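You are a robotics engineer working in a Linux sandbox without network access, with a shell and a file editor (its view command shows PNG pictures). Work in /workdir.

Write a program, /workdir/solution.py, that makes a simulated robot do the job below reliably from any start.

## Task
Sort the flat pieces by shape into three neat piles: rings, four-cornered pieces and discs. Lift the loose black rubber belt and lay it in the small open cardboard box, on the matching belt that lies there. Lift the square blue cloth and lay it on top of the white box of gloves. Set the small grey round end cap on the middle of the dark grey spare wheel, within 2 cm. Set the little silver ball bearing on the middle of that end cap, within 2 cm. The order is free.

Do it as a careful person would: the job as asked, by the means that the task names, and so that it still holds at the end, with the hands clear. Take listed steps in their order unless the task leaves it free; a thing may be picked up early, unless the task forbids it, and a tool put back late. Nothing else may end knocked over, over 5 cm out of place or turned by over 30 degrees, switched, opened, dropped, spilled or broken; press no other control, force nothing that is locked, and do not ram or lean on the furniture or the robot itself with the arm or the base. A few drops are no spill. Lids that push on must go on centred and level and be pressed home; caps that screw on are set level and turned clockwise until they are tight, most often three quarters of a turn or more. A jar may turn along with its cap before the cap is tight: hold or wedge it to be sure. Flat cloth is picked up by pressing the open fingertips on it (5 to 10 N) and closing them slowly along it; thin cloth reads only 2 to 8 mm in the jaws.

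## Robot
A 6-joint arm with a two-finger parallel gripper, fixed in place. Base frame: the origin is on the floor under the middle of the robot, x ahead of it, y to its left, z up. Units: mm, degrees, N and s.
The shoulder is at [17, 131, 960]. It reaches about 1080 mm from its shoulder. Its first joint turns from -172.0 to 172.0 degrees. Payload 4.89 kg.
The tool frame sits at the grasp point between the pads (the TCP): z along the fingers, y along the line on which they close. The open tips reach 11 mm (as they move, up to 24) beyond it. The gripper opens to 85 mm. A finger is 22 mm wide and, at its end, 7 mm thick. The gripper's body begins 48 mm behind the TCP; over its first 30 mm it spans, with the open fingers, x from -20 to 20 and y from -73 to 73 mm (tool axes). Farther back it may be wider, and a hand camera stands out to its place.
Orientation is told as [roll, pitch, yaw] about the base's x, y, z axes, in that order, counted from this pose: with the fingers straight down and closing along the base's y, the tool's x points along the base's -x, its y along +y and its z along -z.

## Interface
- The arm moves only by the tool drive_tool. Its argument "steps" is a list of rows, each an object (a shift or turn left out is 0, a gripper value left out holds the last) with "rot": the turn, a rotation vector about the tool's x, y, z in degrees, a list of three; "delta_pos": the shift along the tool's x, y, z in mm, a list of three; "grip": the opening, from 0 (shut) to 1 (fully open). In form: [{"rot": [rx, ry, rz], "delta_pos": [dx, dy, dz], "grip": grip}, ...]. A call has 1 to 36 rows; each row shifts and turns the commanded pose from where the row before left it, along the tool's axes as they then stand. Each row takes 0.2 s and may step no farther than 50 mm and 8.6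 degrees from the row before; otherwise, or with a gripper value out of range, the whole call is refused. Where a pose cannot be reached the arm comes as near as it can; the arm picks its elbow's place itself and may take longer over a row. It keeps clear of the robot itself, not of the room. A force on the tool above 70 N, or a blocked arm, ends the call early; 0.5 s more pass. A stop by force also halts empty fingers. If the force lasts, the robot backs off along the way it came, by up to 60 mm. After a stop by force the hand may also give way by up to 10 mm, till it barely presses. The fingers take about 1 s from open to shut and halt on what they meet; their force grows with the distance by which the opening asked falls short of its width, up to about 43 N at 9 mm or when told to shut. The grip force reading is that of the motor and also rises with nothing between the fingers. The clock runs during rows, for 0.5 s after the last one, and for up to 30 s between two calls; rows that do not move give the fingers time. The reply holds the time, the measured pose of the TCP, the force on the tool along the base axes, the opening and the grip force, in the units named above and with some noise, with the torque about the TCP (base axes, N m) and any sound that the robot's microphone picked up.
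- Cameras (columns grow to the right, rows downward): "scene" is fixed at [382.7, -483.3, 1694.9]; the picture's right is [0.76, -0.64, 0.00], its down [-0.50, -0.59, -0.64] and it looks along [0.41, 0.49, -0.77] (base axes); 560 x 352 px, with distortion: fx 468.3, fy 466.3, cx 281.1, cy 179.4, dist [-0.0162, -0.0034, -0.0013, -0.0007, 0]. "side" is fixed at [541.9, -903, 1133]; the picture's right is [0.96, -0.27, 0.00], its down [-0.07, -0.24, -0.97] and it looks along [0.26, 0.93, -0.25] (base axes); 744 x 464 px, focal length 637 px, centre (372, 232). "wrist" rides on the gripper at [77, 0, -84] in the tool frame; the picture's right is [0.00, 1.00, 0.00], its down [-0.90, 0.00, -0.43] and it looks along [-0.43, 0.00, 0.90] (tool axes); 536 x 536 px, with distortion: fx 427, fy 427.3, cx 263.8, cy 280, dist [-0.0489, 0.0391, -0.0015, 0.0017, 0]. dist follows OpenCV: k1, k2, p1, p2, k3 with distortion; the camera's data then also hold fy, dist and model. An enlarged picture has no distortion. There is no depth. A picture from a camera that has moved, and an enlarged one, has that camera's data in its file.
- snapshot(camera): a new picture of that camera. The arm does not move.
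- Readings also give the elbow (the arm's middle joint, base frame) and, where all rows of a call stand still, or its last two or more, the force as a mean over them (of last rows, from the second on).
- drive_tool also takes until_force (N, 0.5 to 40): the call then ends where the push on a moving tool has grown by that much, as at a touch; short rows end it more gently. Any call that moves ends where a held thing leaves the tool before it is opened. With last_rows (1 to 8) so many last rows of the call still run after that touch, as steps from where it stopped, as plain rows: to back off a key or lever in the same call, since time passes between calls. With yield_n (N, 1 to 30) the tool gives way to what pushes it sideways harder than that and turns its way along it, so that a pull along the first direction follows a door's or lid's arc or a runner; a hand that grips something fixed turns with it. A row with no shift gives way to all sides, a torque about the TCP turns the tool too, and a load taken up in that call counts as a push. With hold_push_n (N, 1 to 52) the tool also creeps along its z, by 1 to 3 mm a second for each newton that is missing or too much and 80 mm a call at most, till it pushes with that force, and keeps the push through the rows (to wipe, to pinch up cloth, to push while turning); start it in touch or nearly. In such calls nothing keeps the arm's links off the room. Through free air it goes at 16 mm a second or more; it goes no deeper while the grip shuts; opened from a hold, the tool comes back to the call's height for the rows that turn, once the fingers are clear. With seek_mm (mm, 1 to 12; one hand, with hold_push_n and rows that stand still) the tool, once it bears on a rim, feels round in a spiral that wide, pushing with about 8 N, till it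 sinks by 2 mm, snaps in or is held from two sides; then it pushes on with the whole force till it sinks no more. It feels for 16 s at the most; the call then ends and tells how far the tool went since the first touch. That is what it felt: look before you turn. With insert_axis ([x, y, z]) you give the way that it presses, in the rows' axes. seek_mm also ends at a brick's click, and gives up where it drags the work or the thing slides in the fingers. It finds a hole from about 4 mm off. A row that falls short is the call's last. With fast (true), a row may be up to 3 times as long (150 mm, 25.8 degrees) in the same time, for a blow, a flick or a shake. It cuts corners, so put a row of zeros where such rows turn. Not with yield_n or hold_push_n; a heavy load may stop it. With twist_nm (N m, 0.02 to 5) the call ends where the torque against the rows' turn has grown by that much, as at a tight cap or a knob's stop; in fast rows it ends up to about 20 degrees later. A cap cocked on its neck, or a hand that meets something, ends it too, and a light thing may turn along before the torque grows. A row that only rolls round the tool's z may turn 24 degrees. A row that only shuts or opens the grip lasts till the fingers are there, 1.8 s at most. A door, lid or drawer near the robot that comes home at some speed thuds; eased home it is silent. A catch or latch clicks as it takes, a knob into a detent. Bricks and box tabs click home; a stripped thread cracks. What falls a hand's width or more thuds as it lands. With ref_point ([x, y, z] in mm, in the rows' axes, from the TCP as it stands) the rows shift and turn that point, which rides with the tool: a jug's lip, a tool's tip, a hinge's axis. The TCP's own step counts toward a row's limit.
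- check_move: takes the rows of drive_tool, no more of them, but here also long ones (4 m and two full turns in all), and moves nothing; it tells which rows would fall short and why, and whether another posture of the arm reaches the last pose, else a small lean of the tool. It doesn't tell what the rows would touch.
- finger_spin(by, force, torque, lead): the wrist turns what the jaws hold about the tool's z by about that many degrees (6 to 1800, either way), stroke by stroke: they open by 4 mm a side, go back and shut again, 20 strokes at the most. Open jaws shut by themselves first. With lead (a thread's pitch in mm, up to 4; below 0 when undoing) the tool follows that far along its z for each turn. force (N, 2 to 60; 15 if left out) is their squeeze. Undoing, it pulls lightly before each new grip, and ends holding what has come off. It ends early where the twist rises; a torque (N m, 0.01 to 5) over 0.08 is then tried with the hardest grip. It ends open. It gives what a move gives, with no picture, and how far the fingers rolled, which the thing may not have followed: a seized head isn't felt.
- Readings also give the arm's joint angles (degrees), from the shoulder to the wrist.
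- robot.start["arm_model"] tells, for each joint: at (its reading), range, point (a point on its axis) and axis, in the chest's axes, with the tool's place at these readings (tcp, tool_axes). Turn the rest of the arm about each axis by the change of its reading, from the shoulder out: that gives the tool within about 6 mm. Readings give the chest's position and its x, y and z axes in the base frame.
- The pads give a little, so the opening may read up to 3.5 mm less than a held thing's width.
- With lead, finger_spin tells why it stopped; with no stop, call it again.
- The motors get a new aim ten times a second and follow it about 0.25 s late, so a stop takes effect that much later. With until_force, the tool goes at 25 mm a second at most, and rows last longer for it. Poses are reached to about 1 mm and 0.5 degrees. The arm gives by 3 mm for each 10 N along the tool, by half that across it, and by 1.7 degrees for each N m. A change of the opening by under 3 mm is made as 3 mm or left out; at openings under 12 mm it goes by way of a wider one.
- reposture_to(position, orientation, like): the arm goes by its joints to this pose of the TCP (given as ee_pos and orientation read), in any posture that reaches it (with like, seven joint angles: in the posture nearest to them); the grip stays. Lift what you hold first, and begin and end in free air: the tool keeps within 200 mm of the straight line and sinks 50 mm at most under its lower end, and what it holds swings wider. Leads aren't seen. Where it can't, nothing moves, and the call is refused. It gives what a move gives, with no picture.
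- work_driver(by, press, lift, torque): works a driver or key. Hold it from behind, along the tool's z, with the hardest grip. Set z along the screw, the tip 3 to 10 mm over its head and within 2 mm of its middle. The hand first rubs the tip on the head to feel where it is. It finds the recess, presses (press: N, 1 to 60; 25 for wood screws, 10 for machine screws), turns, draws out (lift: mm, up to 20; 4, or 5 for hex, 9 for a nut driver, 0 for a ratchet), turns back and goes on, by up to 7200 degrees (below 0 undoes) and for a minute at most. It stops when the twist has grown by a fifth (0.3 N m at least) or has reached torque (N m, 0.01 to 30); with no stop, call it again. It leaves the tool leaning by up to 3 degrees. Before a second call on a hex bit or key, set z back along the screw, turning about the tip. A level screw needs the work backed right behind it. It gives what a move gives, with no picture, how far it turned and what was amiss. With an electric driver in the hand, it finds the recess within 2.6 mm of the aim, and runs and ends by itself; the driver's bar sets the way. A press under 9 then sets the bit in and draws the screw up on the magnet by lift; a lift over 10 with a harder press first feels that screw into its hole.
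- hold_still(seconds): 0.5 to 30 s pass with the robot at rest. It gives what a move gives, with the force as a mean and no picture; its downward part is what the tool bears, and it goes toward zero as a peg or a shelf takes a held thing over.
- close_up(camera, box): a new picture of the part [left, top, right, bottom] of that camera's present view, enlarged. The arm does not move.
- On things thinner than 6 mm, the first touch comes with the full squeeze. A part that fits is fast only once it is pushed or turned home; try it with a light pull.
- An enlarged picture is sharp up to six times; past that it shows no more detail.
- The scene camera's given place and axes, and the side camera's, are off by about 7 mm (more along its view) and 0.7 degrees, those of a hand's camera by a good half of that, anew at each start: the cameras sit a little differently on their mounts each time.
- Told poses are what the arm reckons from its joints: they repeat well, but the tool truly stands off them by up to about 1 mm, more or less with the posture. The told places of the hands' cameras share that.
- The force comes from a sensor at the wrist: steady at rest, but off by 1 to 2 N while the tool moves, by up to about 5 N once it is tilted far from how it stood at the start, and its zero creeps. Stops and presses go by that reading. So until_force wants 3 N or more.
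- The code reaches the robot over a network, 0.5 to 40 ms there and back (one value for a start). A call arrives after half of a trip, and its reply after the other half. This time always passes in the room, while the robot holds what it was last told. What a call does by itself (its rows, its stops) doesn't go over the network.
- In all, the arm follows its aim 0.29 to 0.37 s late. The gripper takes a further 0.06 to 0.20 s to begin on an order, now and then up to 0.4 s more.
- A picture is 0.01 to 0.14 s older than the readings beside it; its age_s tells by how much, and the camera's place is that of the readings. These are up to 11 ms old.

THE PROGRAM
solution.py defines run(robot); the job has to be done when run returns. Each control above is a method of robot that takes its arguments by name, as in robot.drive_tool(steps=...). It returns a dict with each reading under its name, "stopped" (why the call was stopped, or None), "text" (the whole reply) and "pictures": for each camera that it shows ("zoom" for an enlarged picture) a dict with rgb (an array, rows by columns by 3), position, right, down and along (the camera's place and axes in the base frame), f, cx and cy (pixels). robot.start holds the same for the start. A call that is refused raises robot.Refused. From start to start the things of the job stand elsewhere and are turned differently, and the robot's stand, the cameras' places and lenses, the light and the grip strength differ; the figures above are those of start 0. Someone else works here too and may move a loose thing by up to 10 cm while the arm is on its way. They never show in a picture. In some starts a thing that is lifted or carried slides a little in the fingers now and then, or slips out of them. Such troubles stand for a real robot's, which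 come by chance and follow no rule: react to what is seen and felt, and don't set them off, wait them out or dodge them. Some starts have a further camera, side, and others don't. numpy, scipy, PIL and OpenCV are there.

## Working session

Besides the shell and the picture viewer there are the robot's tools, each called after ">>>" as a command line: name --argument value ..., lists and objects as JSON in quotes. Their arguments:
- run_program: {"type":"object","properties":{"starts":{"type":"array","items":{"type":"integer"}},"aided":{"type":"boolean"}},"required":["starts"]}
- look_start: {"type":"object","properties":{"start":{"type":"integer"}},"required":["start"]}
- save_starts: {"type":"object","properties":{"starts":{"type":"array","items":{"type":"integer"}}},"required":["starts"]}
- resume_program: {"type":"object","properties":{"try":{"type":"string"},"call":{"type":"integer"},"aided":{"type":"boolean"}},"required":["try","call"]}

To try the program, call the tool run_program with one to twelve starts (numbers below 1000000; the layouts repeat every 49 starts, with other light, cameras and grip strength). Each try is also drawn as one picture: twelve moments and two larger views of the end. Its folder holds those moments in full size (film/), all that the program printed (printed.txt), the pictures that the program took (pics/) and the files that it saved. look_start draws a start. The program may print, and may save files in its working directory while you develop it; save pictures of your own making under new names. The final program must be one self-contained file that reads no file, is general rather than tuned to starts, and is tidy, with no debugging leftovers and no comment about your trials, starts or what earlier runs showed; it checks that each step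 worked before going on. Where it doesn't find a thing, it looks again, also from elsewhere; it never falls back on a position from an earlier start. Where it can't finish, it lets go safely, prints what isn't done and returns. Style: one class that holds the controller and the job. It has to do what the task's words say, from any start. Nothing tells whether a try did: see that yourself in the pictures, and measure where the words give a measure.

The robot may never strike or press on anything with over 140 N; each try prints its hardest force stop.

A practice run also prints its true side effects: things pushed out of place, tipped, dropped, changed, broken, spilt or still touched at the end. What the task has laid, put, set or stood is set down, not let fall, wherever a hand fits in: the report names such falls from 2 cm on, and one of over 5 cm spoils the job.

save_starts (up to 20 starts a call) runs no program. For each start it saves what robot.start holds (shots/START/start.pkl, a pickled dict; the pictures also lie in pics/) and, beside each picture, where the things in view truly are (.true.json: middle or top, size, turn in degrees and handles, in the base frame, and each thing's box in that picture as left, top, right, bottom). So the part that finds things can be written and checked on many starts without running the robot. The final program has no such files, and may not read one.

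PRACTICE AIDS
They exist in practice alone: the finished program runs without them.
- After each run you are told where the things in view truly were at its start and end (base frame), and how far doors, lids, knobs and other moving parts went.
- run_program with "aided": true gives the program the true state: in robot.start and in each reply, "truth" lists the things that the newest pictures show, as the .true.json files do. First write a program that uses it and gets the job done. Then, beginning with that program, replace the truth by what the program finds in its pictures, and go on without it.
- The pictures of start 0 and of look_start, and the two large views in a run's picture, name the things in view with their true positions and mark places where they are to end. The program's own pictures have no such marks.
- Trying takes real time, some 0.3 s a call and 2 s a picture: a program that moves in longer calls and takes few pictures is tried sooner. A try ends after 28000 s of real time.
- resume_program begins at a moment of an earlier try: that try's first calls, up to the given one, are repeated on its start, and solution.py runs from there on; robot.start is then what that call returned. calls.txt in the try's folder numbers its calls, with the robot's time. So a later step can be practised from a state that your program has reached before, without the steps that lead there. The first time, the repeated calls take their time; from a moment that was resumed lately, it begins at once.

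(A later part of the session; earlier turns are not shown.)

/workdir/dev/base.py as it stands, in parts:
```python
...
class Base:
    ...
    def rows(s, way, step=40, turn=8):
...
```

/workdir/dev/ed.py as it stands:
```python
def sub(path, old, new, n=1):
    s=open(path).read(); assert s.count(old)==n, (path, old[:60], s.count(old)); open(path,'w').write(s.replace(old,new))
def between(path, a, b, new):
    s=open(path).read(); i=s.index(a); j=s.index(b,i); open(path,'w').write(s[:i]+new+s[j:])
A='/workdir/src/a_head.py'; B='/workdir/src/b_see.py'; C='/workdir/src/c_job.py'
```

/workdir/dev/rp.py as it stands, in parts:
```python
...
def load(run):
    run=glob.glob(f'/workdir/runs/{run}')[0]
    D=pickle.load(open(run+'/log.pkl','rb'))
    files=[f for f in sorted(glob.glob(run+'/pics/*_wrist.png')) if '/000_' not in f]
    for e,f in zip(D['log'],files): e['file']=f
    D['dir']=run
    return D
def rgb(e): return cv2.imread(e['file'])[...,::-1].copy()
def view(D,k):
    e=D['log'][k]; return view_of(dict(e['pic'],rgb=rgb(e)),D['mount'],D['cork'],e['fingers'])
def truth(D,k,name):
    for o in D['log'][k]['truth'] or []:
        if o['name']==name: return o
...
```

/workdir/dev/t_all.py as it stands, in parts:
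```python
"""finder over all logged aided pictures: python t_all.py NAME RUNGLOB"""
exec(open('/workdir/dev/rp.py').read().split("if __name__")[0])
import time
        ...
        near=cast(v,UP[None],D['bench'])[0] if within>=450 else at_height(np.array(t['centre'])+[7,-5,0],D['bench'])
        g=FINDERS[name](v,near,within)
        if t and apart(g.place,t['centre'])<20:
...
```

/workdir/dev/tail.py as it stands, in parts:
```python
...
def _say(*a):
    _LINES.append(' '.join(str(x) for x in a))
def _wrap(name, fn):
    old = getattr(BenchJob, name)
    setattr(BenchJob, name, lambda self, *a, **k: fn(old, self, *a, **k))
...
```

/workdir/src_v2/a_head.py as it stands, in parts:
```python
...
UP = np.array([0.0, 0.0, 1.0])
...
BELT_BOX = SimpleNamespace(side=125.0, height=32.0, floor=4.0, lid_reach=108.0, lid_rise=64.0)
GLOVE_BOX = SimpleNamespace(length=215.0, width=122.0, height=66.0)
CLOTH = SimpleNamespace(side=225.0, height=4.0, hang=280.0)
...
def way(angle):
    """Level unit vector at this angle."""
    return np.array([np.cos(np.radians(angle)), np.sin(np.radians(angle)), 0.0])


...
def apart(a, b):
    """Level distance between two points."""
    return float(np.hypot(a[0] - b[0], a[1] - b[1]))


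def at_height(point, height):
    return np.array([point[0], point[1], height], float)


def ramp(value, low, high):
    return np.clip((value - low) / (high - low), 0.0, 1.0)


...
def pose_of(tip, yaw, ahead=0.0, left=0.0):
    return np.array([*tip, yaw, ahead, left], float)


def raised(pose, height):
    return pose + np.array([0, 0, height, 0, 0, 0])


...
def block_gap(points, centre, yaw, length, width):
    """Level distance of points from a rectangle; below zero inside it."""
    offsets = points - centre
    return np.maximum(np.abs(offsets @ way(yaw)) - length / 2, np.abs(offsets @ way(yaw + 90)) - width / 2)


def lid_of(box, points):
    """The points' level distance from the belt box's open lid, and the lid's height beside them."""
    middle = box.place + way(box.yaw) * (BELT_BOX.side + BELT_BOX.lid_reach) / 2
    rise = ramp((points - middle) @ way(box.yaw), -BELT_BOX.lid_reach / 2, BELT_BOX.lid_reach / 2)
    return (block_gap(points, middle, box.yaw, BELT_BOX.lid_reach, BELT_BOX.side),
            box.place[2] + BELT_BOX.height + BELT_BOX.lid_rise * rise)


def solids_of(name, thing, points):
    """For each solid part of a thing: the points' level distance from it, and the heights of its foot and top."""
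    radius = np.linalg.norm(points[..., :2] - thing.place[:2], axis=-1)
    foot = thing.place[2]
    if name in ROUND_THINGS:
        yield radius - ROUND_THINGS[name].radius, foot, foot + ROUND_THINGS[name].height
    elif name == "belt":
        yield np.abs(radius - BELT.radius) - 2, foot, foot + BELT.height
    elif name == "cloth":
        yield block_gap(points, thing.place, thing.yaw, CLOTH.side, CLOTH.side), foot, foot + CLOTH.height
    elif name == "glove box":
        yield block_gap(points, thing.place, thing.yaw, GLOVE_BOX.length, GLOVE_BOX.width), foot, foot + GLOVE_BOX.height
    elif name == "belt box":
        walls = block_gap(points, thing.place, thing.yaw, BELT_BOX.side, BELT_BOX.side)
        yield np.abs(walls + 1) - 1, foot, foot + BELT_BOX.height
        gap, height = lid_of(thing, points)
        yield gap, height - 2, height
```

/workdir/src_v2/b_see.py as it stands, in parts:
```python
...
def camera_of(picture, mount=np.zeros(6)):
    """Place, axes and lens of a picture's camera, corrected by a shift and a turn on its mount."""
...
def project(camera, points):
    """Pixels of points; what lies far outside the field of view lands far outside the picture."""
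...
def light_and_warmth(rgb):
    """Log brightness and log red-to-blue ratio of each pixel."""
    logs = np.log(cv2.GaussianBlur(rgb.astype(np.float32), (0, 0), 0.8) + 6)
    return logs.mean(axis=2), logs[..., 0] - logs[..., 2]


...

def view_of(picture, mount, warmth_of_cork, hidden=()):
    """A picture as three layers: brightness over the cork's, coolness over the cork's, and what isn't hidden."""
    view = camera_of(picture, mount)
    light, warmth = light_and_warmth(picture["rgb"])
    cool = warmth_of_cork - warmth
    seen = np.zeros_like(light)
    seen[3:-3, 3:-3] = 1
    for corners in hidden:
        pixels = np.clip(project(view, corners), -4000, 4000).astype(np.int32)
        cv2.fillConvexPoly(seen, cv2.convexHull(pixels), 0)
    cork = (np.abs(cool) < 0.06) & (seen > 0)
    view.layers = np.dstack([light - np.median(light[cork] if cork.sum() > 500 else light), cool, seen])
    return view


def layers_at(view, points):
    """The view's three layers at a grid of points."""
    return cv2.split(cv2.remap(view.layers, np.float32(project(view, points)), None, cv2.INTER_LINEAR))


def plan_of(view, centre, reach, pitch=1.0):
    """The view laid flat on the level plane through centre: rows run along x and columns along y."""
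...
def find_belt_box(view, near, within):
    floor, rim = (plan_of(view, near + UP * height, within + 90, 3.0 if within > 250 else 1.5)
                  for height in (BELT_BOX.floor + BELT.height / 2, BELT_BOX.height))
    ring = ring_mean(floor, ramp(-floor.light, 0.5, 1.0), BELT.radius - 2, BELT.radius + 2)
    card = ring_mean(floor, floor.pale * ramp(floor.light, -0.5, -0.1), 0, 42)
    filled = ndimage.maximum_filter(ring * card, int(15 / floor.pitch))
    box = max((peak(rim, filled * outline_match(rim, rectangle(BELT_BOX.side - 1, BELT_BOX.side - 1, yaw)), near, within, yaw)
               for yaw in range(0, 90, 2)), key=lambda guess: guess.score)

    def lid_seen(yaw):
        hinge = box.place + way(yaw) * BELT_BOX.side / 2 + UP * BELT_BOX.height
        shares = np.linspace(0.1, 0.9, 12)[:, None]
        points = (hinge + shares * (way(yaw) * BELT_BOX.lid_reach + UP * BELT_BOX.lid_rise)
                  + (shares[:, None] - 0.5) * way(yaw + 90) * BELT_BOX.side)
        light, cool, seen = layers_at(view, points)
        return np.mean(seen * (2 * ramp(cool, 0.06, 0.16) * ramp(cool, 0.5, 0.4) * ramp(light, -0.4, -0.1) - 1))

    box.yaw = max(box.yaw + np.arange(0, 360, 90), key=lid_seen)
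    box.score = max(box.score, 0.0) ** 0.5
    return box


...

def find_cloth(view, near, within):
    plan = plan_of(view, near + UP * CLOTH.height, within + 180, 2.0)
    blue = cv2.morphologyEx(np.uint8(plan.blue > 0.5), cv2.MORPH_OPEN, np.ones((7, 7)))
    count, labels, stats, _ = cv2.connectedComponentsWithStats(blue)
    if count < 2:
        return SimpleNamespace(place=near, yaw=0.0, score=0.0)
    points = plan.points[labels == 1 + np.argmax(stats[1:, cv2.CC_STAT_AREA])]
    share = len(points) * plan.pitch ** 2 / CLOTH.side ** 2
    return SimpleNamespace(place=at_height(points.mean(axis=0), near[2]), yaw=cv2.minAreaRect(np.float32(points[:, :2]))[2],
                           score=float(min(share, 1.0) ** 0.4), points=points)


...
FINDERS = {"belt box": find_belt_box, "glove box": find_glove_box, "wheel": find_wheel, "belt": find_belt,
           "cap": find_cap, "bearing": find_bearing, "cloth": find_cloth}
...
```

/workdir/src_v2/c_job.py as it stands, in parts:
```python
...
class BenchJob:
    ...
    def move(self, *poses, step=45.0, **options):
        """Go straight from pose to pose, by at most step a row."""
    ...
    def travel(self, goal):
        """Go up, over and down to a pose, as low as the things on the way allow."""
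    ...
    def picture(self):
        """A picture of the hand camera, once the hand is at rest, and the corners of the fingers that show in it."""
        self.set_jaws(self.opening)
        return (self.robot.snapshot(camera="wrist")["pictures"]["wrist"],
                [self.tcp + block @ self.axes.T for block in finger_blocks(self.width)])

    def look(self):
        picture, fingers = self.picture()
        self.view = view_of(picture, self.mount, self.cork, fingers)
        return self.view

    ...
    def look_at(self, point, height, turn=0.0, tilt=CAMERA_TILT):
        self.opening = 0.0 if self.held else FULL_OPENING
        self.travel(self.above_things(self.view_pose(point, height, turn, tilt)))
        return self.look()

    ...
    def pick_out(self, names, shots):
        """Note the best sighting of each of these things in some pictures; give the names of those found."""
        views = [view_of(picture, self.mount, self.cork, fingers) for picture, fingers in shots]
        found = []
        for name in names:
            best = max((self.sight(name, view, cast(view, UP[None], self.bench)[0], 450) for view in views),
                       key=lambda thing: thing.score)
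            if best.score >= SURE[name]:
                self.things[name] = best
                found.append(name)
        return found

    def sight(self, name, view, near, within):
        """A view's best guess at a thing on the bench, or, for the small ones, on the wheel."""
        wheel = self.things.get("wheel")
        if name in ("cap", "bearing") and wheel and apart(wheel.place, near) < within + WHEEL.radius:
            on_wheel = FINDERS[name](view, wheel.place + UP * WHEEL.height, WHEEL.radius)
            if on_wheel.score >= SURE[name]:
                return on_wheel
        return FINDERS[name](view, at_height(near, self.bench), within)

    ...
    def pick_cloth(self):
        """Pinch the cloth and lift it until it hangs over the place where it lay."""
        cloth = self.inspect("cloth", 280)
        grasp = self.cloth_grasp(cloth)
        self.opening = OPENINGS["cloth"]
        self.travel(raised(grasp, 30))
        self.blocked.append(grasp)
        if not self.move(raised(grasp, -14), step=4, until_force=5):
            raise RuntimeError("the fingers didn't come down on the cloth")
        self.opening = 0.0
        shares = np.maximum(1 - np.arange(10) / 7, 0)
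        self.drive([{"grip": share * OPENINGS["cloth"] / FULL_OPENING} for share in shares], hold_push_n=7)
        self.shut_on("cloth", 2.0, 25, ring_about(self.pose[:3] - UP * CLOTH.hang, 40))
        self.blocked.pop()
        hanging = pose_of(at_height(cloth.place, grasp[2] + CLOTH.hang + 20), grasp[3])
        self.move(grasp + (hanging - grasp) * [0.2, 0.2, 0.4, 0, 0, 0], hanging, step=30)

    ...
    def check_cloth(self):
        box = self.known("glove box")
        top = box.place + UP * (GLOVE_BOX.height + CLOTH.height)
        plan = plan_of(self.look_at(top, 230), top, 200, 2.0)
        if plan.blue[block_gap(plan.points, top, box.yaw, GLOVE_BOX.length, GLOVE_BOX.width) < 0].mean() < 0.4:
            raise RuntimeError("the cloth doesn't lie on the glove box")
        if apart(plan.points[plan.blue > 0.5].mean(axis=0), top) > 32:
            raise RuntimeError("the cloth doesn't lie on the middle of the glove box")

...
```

```bash
cd /workdir; awk '$1>168 && $1<242 || /sight|>>/' runs/027_start36/trace.txt | sed -n '/set_bearing/,/check_cloth/p' | cut -c1-130; cat dev/t_moved.py
```

```text
>> set_bearing
   180.8 drive 6  -> [809.4, 72.4, 820.3, 0.0, -0.0, 0.1] w 36.3 F [-0.1, -0.6, -0.4]  
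   181.6 picture #33
         sight bearing [808.4, 72.6, 779.6] yaw 0 score 0.96
   182.7 drive 1  -> [808.5, 73.2, 813.8, 0.0, -0.0, 0.1] w 36.3 F [0.6, -0.5, 0.4]  
   184.5 drive 6 {'until_force': 3.5} -> [808.5, 71.9, 787.9, -0.0, 0.4, -0.2] w 36.3 F [0.4, -0.3, -0.1]  
   186.7 drive 12 {'until_force': 3.5} -> [808.2, 72.2, 778.5, -0.0, -0.1, -0.0] w 36.3 F [0.5, -0.7, -0.1] stopped in row 9: the 
   187.5 drive 1  -> [808.9, 73.0, 779.4, -0.0, -0.1, 0.1] w 36.3 F [0.1, -1.0, -0.9]  
   188.9 drive 1  -> [809.1, 73.0, 780.5, -0.0, -0.1, 0.1] w 21.1 F [-0.2, -1.0, -0.5]  
   189.9 drive 2  -> [808.7, 72.9, 799.9, -0.0, -0.1, 0.1] w 21.1 F [0.1, -0.1, -0.9]  
   192.3 drive 9  -> [821.1, 172.2, 843.2, 12.7, 0.1, -0.2] w 21.1 F [0.0, -1.0, -0.6]  
   193.1 picture #34
         sight wheel [822.5, 171.6, 779.6] yaw 0 score 0.72
   194.3 drive 2  -> [822.1, 171.8, 832.7, 12.6, 0.1, -0.2] w 21.1 F [0.0, 0.1, 0.1]  
   195.3 drive 2 {'until_force': 3.5} -> [821.6, 171.7, 826.0, 12.6, -0.2, 0.2] w 21.1 F [0.3, -0.8, 0.3]  
   197.6 drive 11 {'until_force': 3.5} -> [821.4, 171.2, 818.9, 13.1, -0.6, -0.1] w 21.1 F [0.2, -0.3, 0.3] stopped in row 9: the 
   198.6 drive 1  -> [821.4, 171.2, 818.8, 13.1, -0.6, -0.1] w 35.3 F [0.1, -0.1, -0.3]  
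   199.8 drive 3  -> [820.9, 171.7, 863.5, 13.1, -0.5, -0.1] w 35.3 F [0.6, -0.7, 0.0]  
>> check_bearing
   201.2 drive 1  -> [811.6, 169.2, 889.7, 12.6, 0.2, 0.1] w 85.2 F [0.0, 0.1, -0.1]  
   202.0 picture #35
         sight wheel [821.8, 171.4, 779.6] yaw 0 score 1.00
>> lay_cloth
   205.1 drive 11  -> [602.8, -133.6, 1060.0, -13.7, 0.1, -0.0] w 85.2 F [-0.2, -0.5, -0.3]  
   205.9 picture #36
         sight cloth [681.0, -152.5, 779.6] yaw 1 score 1.00
   208.0 drive 7  -> [680.7, -68.3, 813.7, 0.6, -0.2, 0.2] w 28.5 F [0.1, -0.1, -0.4]  
   210.6 drive 12 {'until_force': 5} -> [681.0, -68.8, 783.0, 0.5, 0.3, -0.1] w 28.5 F [0.0, 0.0, 2.6] stopped in row 11: the forc
   214.7 drive 10 {'hold_push_n': 7} -> [681.3, -68.8, 782.7, 0.6, 0.4, -0.2] w 3.1 F [-1.2, 0.7, 7.7]  
   217.7 drive 12  -> [681.9, -153.4, 1080.9, 0.6, -0.1, 0.1] w 3.1 F [0.4, -0.7, -1.1]  
   221.1 drive 14  -> [698.1, -26.7, 1109.5, -92.2, 0.0, 11.9] w 3.1 F [0.4, 0.1, 0.1]  
   221.9 picture #37
         sight glove box [909.6, -84.8, 779.6] yaw 98 score 0.85
   223.4 drive 2  -> [690.9, -62.8, 1109.9, -95.7, 0.0, 11.8] w 3.1 F [0.2, 0.1, -0.3]  
   224.2 picture #38
         sight glove box [909.8, -84.9, 779.6] yaw 96 score 0.89
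   226.7 drive 7  -> [751.3, -101.5, 996.4, -84.3, -0.0, 0.4] w 3.1 F [0.0, 0.0, -0.3]  
   230.1 drive 14  -> [929.3, -82.0, 902.7, -83.9, 0.4, -0.1] w 3.1 F [-0.6, -0.7, -0.3]  
   234.0 drive 9 {'until_force': 6} -> [999.4, -75.2, 855.3, -84.1, 2.7, 9.4] w 3.1 F [0.2, -0.1, 0.3]  
   235.2 drive 1  -> [999.4, -75.2, 855.4, -84.1, 2.7, 9.4] w 34.1 F [0.0, 0.0, 0.1]  
   236.6 drive 4  -> [984.8, -72.7, 943.6, -84.1, 3.4, 10.1] w 34.1 F [1.4, 0.5, -0.1]  
>> check_cloth
import sys,glob,re,ast,numpy as np
for a in sys.argv[1:]:
  for d in sorted(glob.glob(f'/workdir/runs/{a}_start*'),key=lambda x:int(x.split('start')[-1])):
    tr=open(d+'/trace.txt').read().splitlines(); last={}; out=[]
    for l in tr:
        if l.startswith('pick_out'):
            for n,v in ast.literal_eval(l[9:l.index(' missing')]).items():
                if n in last and np.hypot(*(np.array(v[0])-last[n])[:2])>15: out.append(f'{n} by {np.hypot(*(np.array(v[0])-last[n])[:2]):.0f} (sweep)')
                last[n]=np.array(v[0])
        m=re.match(r'\s+sight (.*?) (\[.*?\]) yaw \S+ score (\S+)',l)
        if m:
            n,p,s=m.group(1),np.array(eval(m.group(2))),float(m.group(3))
            if s<0.45: out.append(f'{n} unseen {s}'); continue
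            if n in last and np.hypot(*(p-last[n])[:2])>15: out.append(f'{n} by {np.hypot(*(p-last[n])[:2]):.0f}')
            last[n]=p
        if l.startswith('!!'): out.append(l[:70])
    picks=[re.search(r'-> \[(.*?)\] w (\S+)',l) for l in tr if 'stopped in row' in l and 'until_force' in l]
    print(d.split('/')[-1],out,' '.join('%.0f'%float(m.group(1).split(',')[2]) for m in picks))
```

```bash
cd /workdir; python - <<'EOF'
exec(open('/workdir/dev/ed.py').read())
between(B,'def view_of','def layers_at','''def view_of(picture, fingers, mount, warmth_of_cork):
    """A picture as three layers: brightness over the cork's, coolness over the cork's, and what isn't hidden."""
    light, warmth = light_and_warmth(picture["rgb"])
    cool = warmth_of_cork - warmth
    cork = np.abs(cool) < 0.06
    view = camera_of(picture, mount)
    view.layers = np.dstack([light - np.median(light[cork] if cork.sum() > 500 else light), cool,
                             np.pad(np.ones_like(light[3:-3, 3:-3]), 3)])
    return hiding(view, fingers)


def hiding(view, blocks):
    """The view without the parts that these blocks, given by their corners, cover."""
    seen = view.layers[..., 2].copy()
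    for corners in blocks:
        pixels = np.clip(project(view, corners), -4000, 4000).astype(np.int32)
        cv2.fillConvexPoly(seen, cv2.convexHull(pixels), 0)
    return SimpleNamespace(**{**vars(view), "layers": np.dstack([view.layers[..., :2], seen])})


''')
sub(A,'def solids_of(','''def lid_points(box, shares):
    """A grid on the open lid, at these shares of the way from hinge to tip and from side to side."""
    hinge = box.place + way(box.yaw) * BELT_BOX.side / 2 + UP * BELT_BOX.height
    along = np.reshape(shares, (-1, 1)) * (way(box.yaw) * BELT_BOX.lid_reach + UP * BELT_BOX.lid_rise)
    across = (np.reshape(shares, (-1, 1, 1)) - 0.5) * way(box.yaw + 90) * BELT_BOX.side
    return hinge + along + across


def solids_of(''')
between(B,'    def lid_seen','    box.score = max','''    def lid_seen(yaw):
        light, cool, seen = layers_at(view, lid_points(SimpleNamespace(place=box.place, yaw=yaw), np.linspace(0.1, 0.9, 12)))
        return np.mean(seen * (2 * ramp(cool, 0.06, 0.16) * ramp(cool, 0.5, 0.4) * ramp(light, -0.4, -0.1) - 1))

    box.yaw = max(box.yaw + np.arange(0, 360, 90), key=lid_seen)
''')
sub(B,'''def find_cloth(''','''def white_beside(view, box):
    """The area of white card that shows beside the place where the glove box is taken to be."""
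    axes = np.array([way(box.yaw) * (GLOVE_BOX.length / 2 + 12), way(box.yaw + 90) * (GLOVE_BOX.width / 2 + 12), UP])
    corners = box.place + np.array(list(product((-1, 1), (-1, 1), (0, GLOVE_BOX.height)))) @ axes
    plan = plan_of(hiding(view, [corners]), box.place + UP * GLOVE_BOX.height, 190, 2.0)
    near = block_gap(plan.points, box.place, box.yaw, GLOVE_BOX.length, GLOVE_BOX.width) < 70
    white = np.uint8(near & (plan.pale * ramp(plan.light, -0.1, 0.15) > 0.5))
    return cv2.morphologyEx(white, cv2.MORPH_OPEN, np.ones((4, 4))).sum() * plan.pitch ** 2


def find_cloth(''')
sub(C,'view_of(picture, self.mount, self.cork, fingers)\n        return','view_of(picture, fingers, self.mount, self.cork)\n        return')
sub(C,'''        picture, fingers = self.picture()
        self.view = view_of(picture, fingers, self.mount, self.cork)''','''        self.view = view_of(*self.picture(), self.mount, self.cork)''')
sub(C,'[view_of(picture, self.mount, self.cork, fingers) for picture, fingers in shots]','[view_of(*shot, self.mount, self.cork) for shot in shots]')
sub(C,'''        wheel = self.things.get("wheel")
        if name in ("cap"''','''        wheel, box = self.things.get("wheel"), self.things.get("belt box")
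        if name == "belt" and box:
            view = hiding(view, [lid_points(box, (0, 1)).reshape(-1, 3)])
        if name in ("cap"''')
sub('/workdir/dev/rp.py',"view_of(dict(e['pic'],rgb=rgb(e)),D['mount'],D['cork'],e['fingers'])","view_of(dict(e['pic'],rgb=rgb(e)),e['fingers'],D['mount'],D['cork'])")
sub('/workdir/dev/t_all.py',"        g=FINDERS","""        b=truth(D,k,'belt box') or next((truth(D,j,'belt box') for j in range(9) if truth(D,j,'belt box')),None)
        if name=='belt': v=hiding(v,[lid_points(SimpleNamespace(place=at_height(b['centre'],780),yaw=b['yaw']+90),(0,1)).reshape(-1,3)])
        g=FINDERS""")
EOF
cat > dev/t_wb.py <<'EOF'
import re
exec(open('/workdir/dev/rp.py').read().split("if __name__")[0])
for d in sorted(glob.glob('/workdir/runs/02[0367]_*')):
    if d.endswith('026_start22') or d.endswith('023_start400007'): continue
    D=load(d.split('/')[-1]); tr=open(d+'/trace.txt').read()
    p,y=re.findall(r'sight glove box (\[.*?\]) yaw (\S+)',tr)[-1]; box=SimpleNamespace(place=np.array(eval(p)),yaw=float(y))
    k=re.findall(r'>> check_cloth.*?picture #(\d+)',tr,re.S)[-1]; v=view(D,int(k))
    print(d.split('/')[-1][4:],white_beside(v,box),end=' | ')
    N={'wheel':'spare wheel','cap':'roll end cap','bearing':'ball bearing','belt':'new belt','belt box':'belt box','glove box':'box of nitrile gloves'}
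    for n in ('wheel','belt box','glove box'):
        P=[truth(D,k,N[n])['centre'] for k in range(len(D['log'])) if truth(D,k,N[n])]
        if P and apart(P[0],P[-1])>4: print('MOVED',n,apart(P[0],P[-1]),end=' ')
EOF
(python dev/t_wb.py > v/o1.txt & OMP_NUM_THREADS=1 python dev/t_all.py belt '02[67]_*' 450 10 > v/o2.txt; wait); cat v/o1.txt; echo; cat v/o2.txt
```

```text
start0 0.0 | start10 0.0 | start11 0.0 | start13 0.0 | start14 0.0 | start3 0.0 | start5 0.0 | start6 0.0 | start7 0.0 | start8 0.0 | start1000 0.0 | start15 0.0 | start16 0.0 | start17 0.0 | start19 0.0 | start2001 0.0 | start30003 0.0 | start21 0.0 | start23 0.0 | start24 0.0 | start25 0.0 | start26 0.0 | start27 0.0 | start31 0.0 | start32 0.0 | start400007 0.0 | start58 0.0 | start83 0.0 | start22 0.0 | start28 0.0 | start29 0.0 | start30 0.0 | start33 0.0 | start35 0.0 | start36 0.0 | MOVED glove box 50.99019513592785 start37 0.0 | start38 0.0 | start39 0.0 | start58 0.0 | 
026_start21 1:0.96(2) 2:0.97(3) 7:0.93(4) 9:0.97(2) | bad [(0.36, 0), (0.37, 8)] 2s
026_start23 0:0.40(5) 1:0.97(2) 2:0.98(2) 7:0.95(2) 9:0.98(2) | bad [(0.38, 8), (0.39, 4)] 2s
026_start24 1:0.90(1) 2:0.64(1) 7:0.64(4) 8:0.95(1) 9:0.90(2) | bad [(0.36, 4), (0.46, 0)] 2s
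026_start25 2:0.94(3) 3:0.96(2) 6:0.69(4) 7:0.56(6) 8:0.85(1) 9:0.95(2) | bad [(0.33, 4), (0.84, 5)] 2s
026_start26 2:0.96(4) 3:0.96(2) 7:0.96(3) 8:0.96(2) 9:0.97(2) | bad [(0.36, 4), (0.49, 0)] 2s
026_start27 2:0.97(2) 3:0.97(1) 7:0.94(3) 9:0.97(2) | bad [(0.28, 8), (0.45, 0)] 2s
026_start31 2:0.92(2) 3:0.87(3) 6:0.33(8) 8:0.53(1) 9:0.94(1) | bad [(0.24, 5), (0.24, 7)] 2s
026_start32 1:0.96(1) 2:0.97(1) 6:0.49(2) 7:0.41(4) 8:0.97(2) 9:0.90(3) | bad [(0.26, 5), (0.28, 3)] 2s
026_start400007 3:0.95(2) 4:0.71(3) 7:1.00(3) 9:0.95(2) | bad [(0.44, 5), (0.45, 0)] 2s
026_start58 1:0.96(2) 2:0.97(3) 6:0.44(4) 8:0.95(3) 9:0.95(2) | bad [(0.31, 5), (0.33, 7)] 2s
026_start83 2:0.96(3) 3:0.96(2) 6:0.63(4) 7:0.71(4) 9:0.94(2) | bad [(0.27, 5), (0.31, 8)] 2s
027_start22 2:0.95(2) 3:0.97(2) 4:0.89(3) 7:0.97(2) 8:0.80(4) 9:0.93(2) | bad [(0.38, 0), (0.38, 5)] 2s
027_start28 1:0.98(3) 2:0.98(3) 9:0.95(2) | bad [(0.35, 8), (0.43, 6)] 2s
027_start29 1:0.96(2) 2:0.98(1) 5:0.57(4) 6:0.51(2) 7:0.94(1) 8:0.96(3) 9:0.94(2) | bad [(0.24, 3), (0.32, 4)] 2s
027_start30 0:0.66(4) 1:0.96(3) 2:0.96(1) 5:0.35(3) 7:0.95(2) 9:0.98(3) | bad [(0.32, 8), (0.43, 4)] 2s
027_start33 3:0.97(1) 7:0.95(2) 9:0.96(2) | bad [(0.35, 8), (0.38, 0)] 2s
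027_start35 1:0.97(2) 2:0.96(3) 7:0.67(5) 9:0.99(3) | bad [(0.35, 0), (0.41, 6)] 2s
027_start36 3:0.93(3) 8:0.97(2) | bad [(0.36, 4), (0.38, 6)] 2s
027_start37 2:0.94(1) 3:0.96(1) 4:0.55(3) 5:0.30(1) 7:0.94(3) 9:0.96(1) | bad [(0.29, 1), (0.38, 0)] 2s
027_start38 0:0.71(3) 1:0.97(1) 2:0.97(2) 7:0.95(2) 8:0.88(3) 9:0.95(2) | bad [(0.28, 3), (0.45, 4)] 2s
027_start39 1:0.93(2) 2:0.97(1) 6:0.54(3) 7:0.49(5) 9:0.91(2) | bad [(0.32, 5), (0.35, 8)] 2s
027_start58 1:0.95(2) 2:0.97(3) 6:0.51(4) 8:0.96(3) 9:0.96(2) | bad [(0.31, 5), (0.34, 7)] 2s
```

```bash
cd /workdir; python - <<'EOF'
exec(open('/workdir/dev/ed.py').read())
sub(A,'def lid_of(','''def block_corners(thing, length, width, height):
    axes = np.array([way(thing.yaw) * length, way(thing.yaw + 90) * width, UP * height])
    return thing.place + np.array(list(product((-0.5, 0.5), (-0.5, 0.5), (0, 1)))) @ axes


def lid_of(''')
between(B,'    axes = np.array([way(box.yaw) * (GLOVE','    plan = plan_of(hiding','''    corners = block_corners(box, GLOVE_BOX.length + 24, GLOVE_BOX.width + 24, GLOVE_BOX.height)
''')
sub(C,"hiding(view, [lid_points(box, (0, 1)).reshape(-1, 3)])","""hiding(view, [block_corners(box, BELT_BOX.side, BELT_BOX.side, BELT_BOX.height),
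                                 lid_points(box, (0, 1)).reshape(-1, 3)])""")
sub('/workdir/dev/t_all.py',"v=hiding(v,[lid_points(SimpleNamespace(place=at_height(b['centre'],780),yaw=b['yaw']+90),(0,1)).reshape(-1,3)])","b=SimpleNamespace(place=at_height(b['centre'],780),yaw=b['yaw']+90); v=hiding(v,[block_corners(b,125,125,32),lid_points(b,(0,1)).reshape(-1,3)])")
between(C,'        self.travel(raised(grasp, 30))\n        self.blocked','        self.opening = 0.0\n        shares','''        self.travel(raised(grasp, self.bench + GLOVE_BOX.height + 25 - grasp[2]))
        self.blocked.append(grasp)
        if not self.move(raised(grasp, self.bench - 10 - grasp[2]), step=4, until_force=5):
            raise RuntimeError("the fingers didn't come down on the cloth")
''')
sub(C,'''        hanging = pose_of(at_height(cloth.place, grasp[2] + CLOTH.hang + 20), grasp[3])
        self.move(grasp + (hanging - grasp) * [0.2, 0.2, 0.4, 0, 0, 0], hanging, step=30)''','''        hanging = pose_of(at_height(cloth.place, self.pose[2] + CLOTH.hang + 20), grasp[3])
        self.move(self.pose + (hanging - self.pose) * [0.2, 0.2, 0.4, 0, 0, 0], hanging, step=30)''')
sub(C,'''        if apart(plan.points[plan.blue > 0.5].mean(axis=0), top) > 32:''','''        if apart(plan.points[plan.blue > 0.5].mean(axis=0), top) > 32 or white_beside(self.view, box) > 600:''')
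EOF
OMP_NUM_THREADS=2 python dev/t_all.py belt '02[67]_*' 450 10 | sed -E 's/ [0-9]:0\.[0-8][0-9]\([0-9]+\)//g'
```

```text
026_start21 1:0.96(2) 2:0.97(3) 7:0.93(4) 9:0.97(2) | bad [(0.27, 3), (0.33, 4)] 2s
026_start23 1:0.97(2) 2:0.98(2) 7:0.95(2) 9:0.98(2) | bad [(0.26, 5), (0.39, 4)] 2s
026_start24 1:0.94(2) 8:0.96(1) 9:0.90(2) | bad [(0.24, 3), (0.36, 4)] 2s
026_start25 2:0.94(3) 3:0.96(2) 9:0.95(2) | bad [(0.12, 1), (0.29, 5)] 2s
026_start26 2:0.96(4) 3:0.96(2) 7:0.96(3) 8:0.96(2) 9:0.97(2) | bad [(0.32, 5), (0.49, 0)] 2s
026_start27 2:0.97(2) 3:0.97(1) 7:0.94(3) 9:0.97(2) | bad [(0.28, 1), (0.45, 0)] 2s
026_start31 2:0.92(2) 9:0.94(1) | bad [(0.16, 1), (0.24, 5)] 2s
026_start32 1:0.96(1) 2:0.97(1) 8:0.97(2) 9:0.90(3) | bad [(0.26, 5), (0.28, 3)] 2s
026_start400007 3:0.95(2) 7:1.00(3) 9:0.95(2) | bad [(0.44, 5), (0.45, 0)] 2s
026_start58 1:0.96(2) 2:0.97(3) 8:0.95(3) 9:0.95(2) | bad [(0.28, 3), (0.29, 5)] 2s
026_start83 2:0.96(3) 3:0.96(2) 9:0.94(2) | bad [(0.14, 1), (0.27, 5)] 2s
027_start22 2:0.95(2) 3:0.97(2) 7:0.97(2) 9:0.93(2) | bad [(0.38, 0), (0.38, 5)] 2s
027_start28 1:0.98(3) 2:0.98(3) 9:0.95(2) | bad [(0.35, 4), (0.43, 6)] 2s
027_start29 1:0.96(2) 2:0.98(1) 7:0.94(1) 8:0.96(3) 9:0.94(2) | bad [(0.24, 3), (0.32, 4)] 2s
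027_start30 1:0.96(3) 2:0.96(1) 7:0.95(2) 9:0.98(3) | bad [(0.29, 3), (0.43, 4)] 2s
027_start33 3:0.97(1) 7:0.95(2) 9:0.96(2) | bad [(0.3, 1), (0.38, 0)] 2s
027_start35 1:0.97(2) 2:0.96(3) 9:0.99(3) | bad [(0.25, 5), (0.41, 6)] 2s
027_start36 3:0.93(3) 8:0.97(2) | bad [(0.25, 7), (0.34, 1)] 2s
027_start37 2:0.94(1) 3:0.96(1) 7:0.94(3) 9:0.96(1) | bad [(0.29, 1), (0.38, 0)] 2s
027_start38 1:0.97(1) 2:0.97(2) 7:0.95(2) 9:0.95(2) | bad [(0.28, 3), (0.45, 4)] 2s
027_start39 1:0.93(2) 2:0.97(1) 9:0.91(2) | bad [(0.24, 8), (0.32, 5)] 2s
027_start58 1:0.95(2) 2:0.97(3) 8:0.96(3) 9:0.96(2) | bad [(0.25, 5), (0.26, 3)] 2s
```

```bash
cd /workdir; cat > dev/x_fault.py <<'EOF'

# ---- fault injection (development only)
_RNG=None; _FAULT={}
def _faulty_drive(old, self, rows, **o):
    name=self.held and self.held.name
    if name in _FAULT and not o.get('hold_push_n') and 'delta_pos' in rows[0]:
        if _FAULT[name] < len(rows):
            k=_FAULT.pop(name)
            if k: old(self, rows[:k], **o)
            print(f'{self._t:.0f}s FAULT drop {name} at', self.pose[:3].round())
            _say('FAULT', name)
            self.robot.drive_tool(steps=[{'grip':(self.width+25)/85}]); self.robot.hold_still(seconds=0.6)
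            return old(self, [{'grip':0.0}])
        _FAULT[name]-=len(rows)
    return old(self, rows, **o)
_wrap('drive', _faulty_drive)
def _faulty_drape(old, self, box):
    if 'shift' in _FAULT:
        s=_FAULT.pop('shift'); print('FAULT glove box off by', s.round()); box.place=box.place+s
    return old(self, box)
_wrap('drape_poses', _faulty_drape)
def _faulty_release(old, self, opening):
    if self.held: _FAULT.pop(self.held.name, None)
    return old(self, opening)
_wrap('release', _faulty_release)
_plain_run=run
def run(robot):
    rng=np.random.default_rng(int(robot.start['pictures']['wrist']['rgb'].sum())+SEED)
    for n,(a,b) in dict(belt=(3,42),cap=(2,18),bearing=(2,18),cloth=(8,55)).items():
        if n in WHICH: _FAULT[n]=int(rng.integers(a,b))
    if 'shift' in WHICH and ('cloth' not in WHICH or rng.random()<0.4):
        _FAULT.pop('cloth',None); _FAULT['shift']=way(rng.uniform(0,360))*rng.uniform(45,95)
    _plain_run(robot)
EOF
cat > mkf.sh <<'EOF'
#!/bin/sh
cd /workdir; cat src/a_head.py src/b_see.py src/c_job.py dev/tail.py > solution.py; echo "$1" >> solution.py; cat dev/x_fault.py >> solution.py
EOF
chmod +x mkf.sh; ./mkf.sh "SEED=0; WHICH=['belt','cap','bearing','cloth','shift']"
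```

```text
(no output)
```

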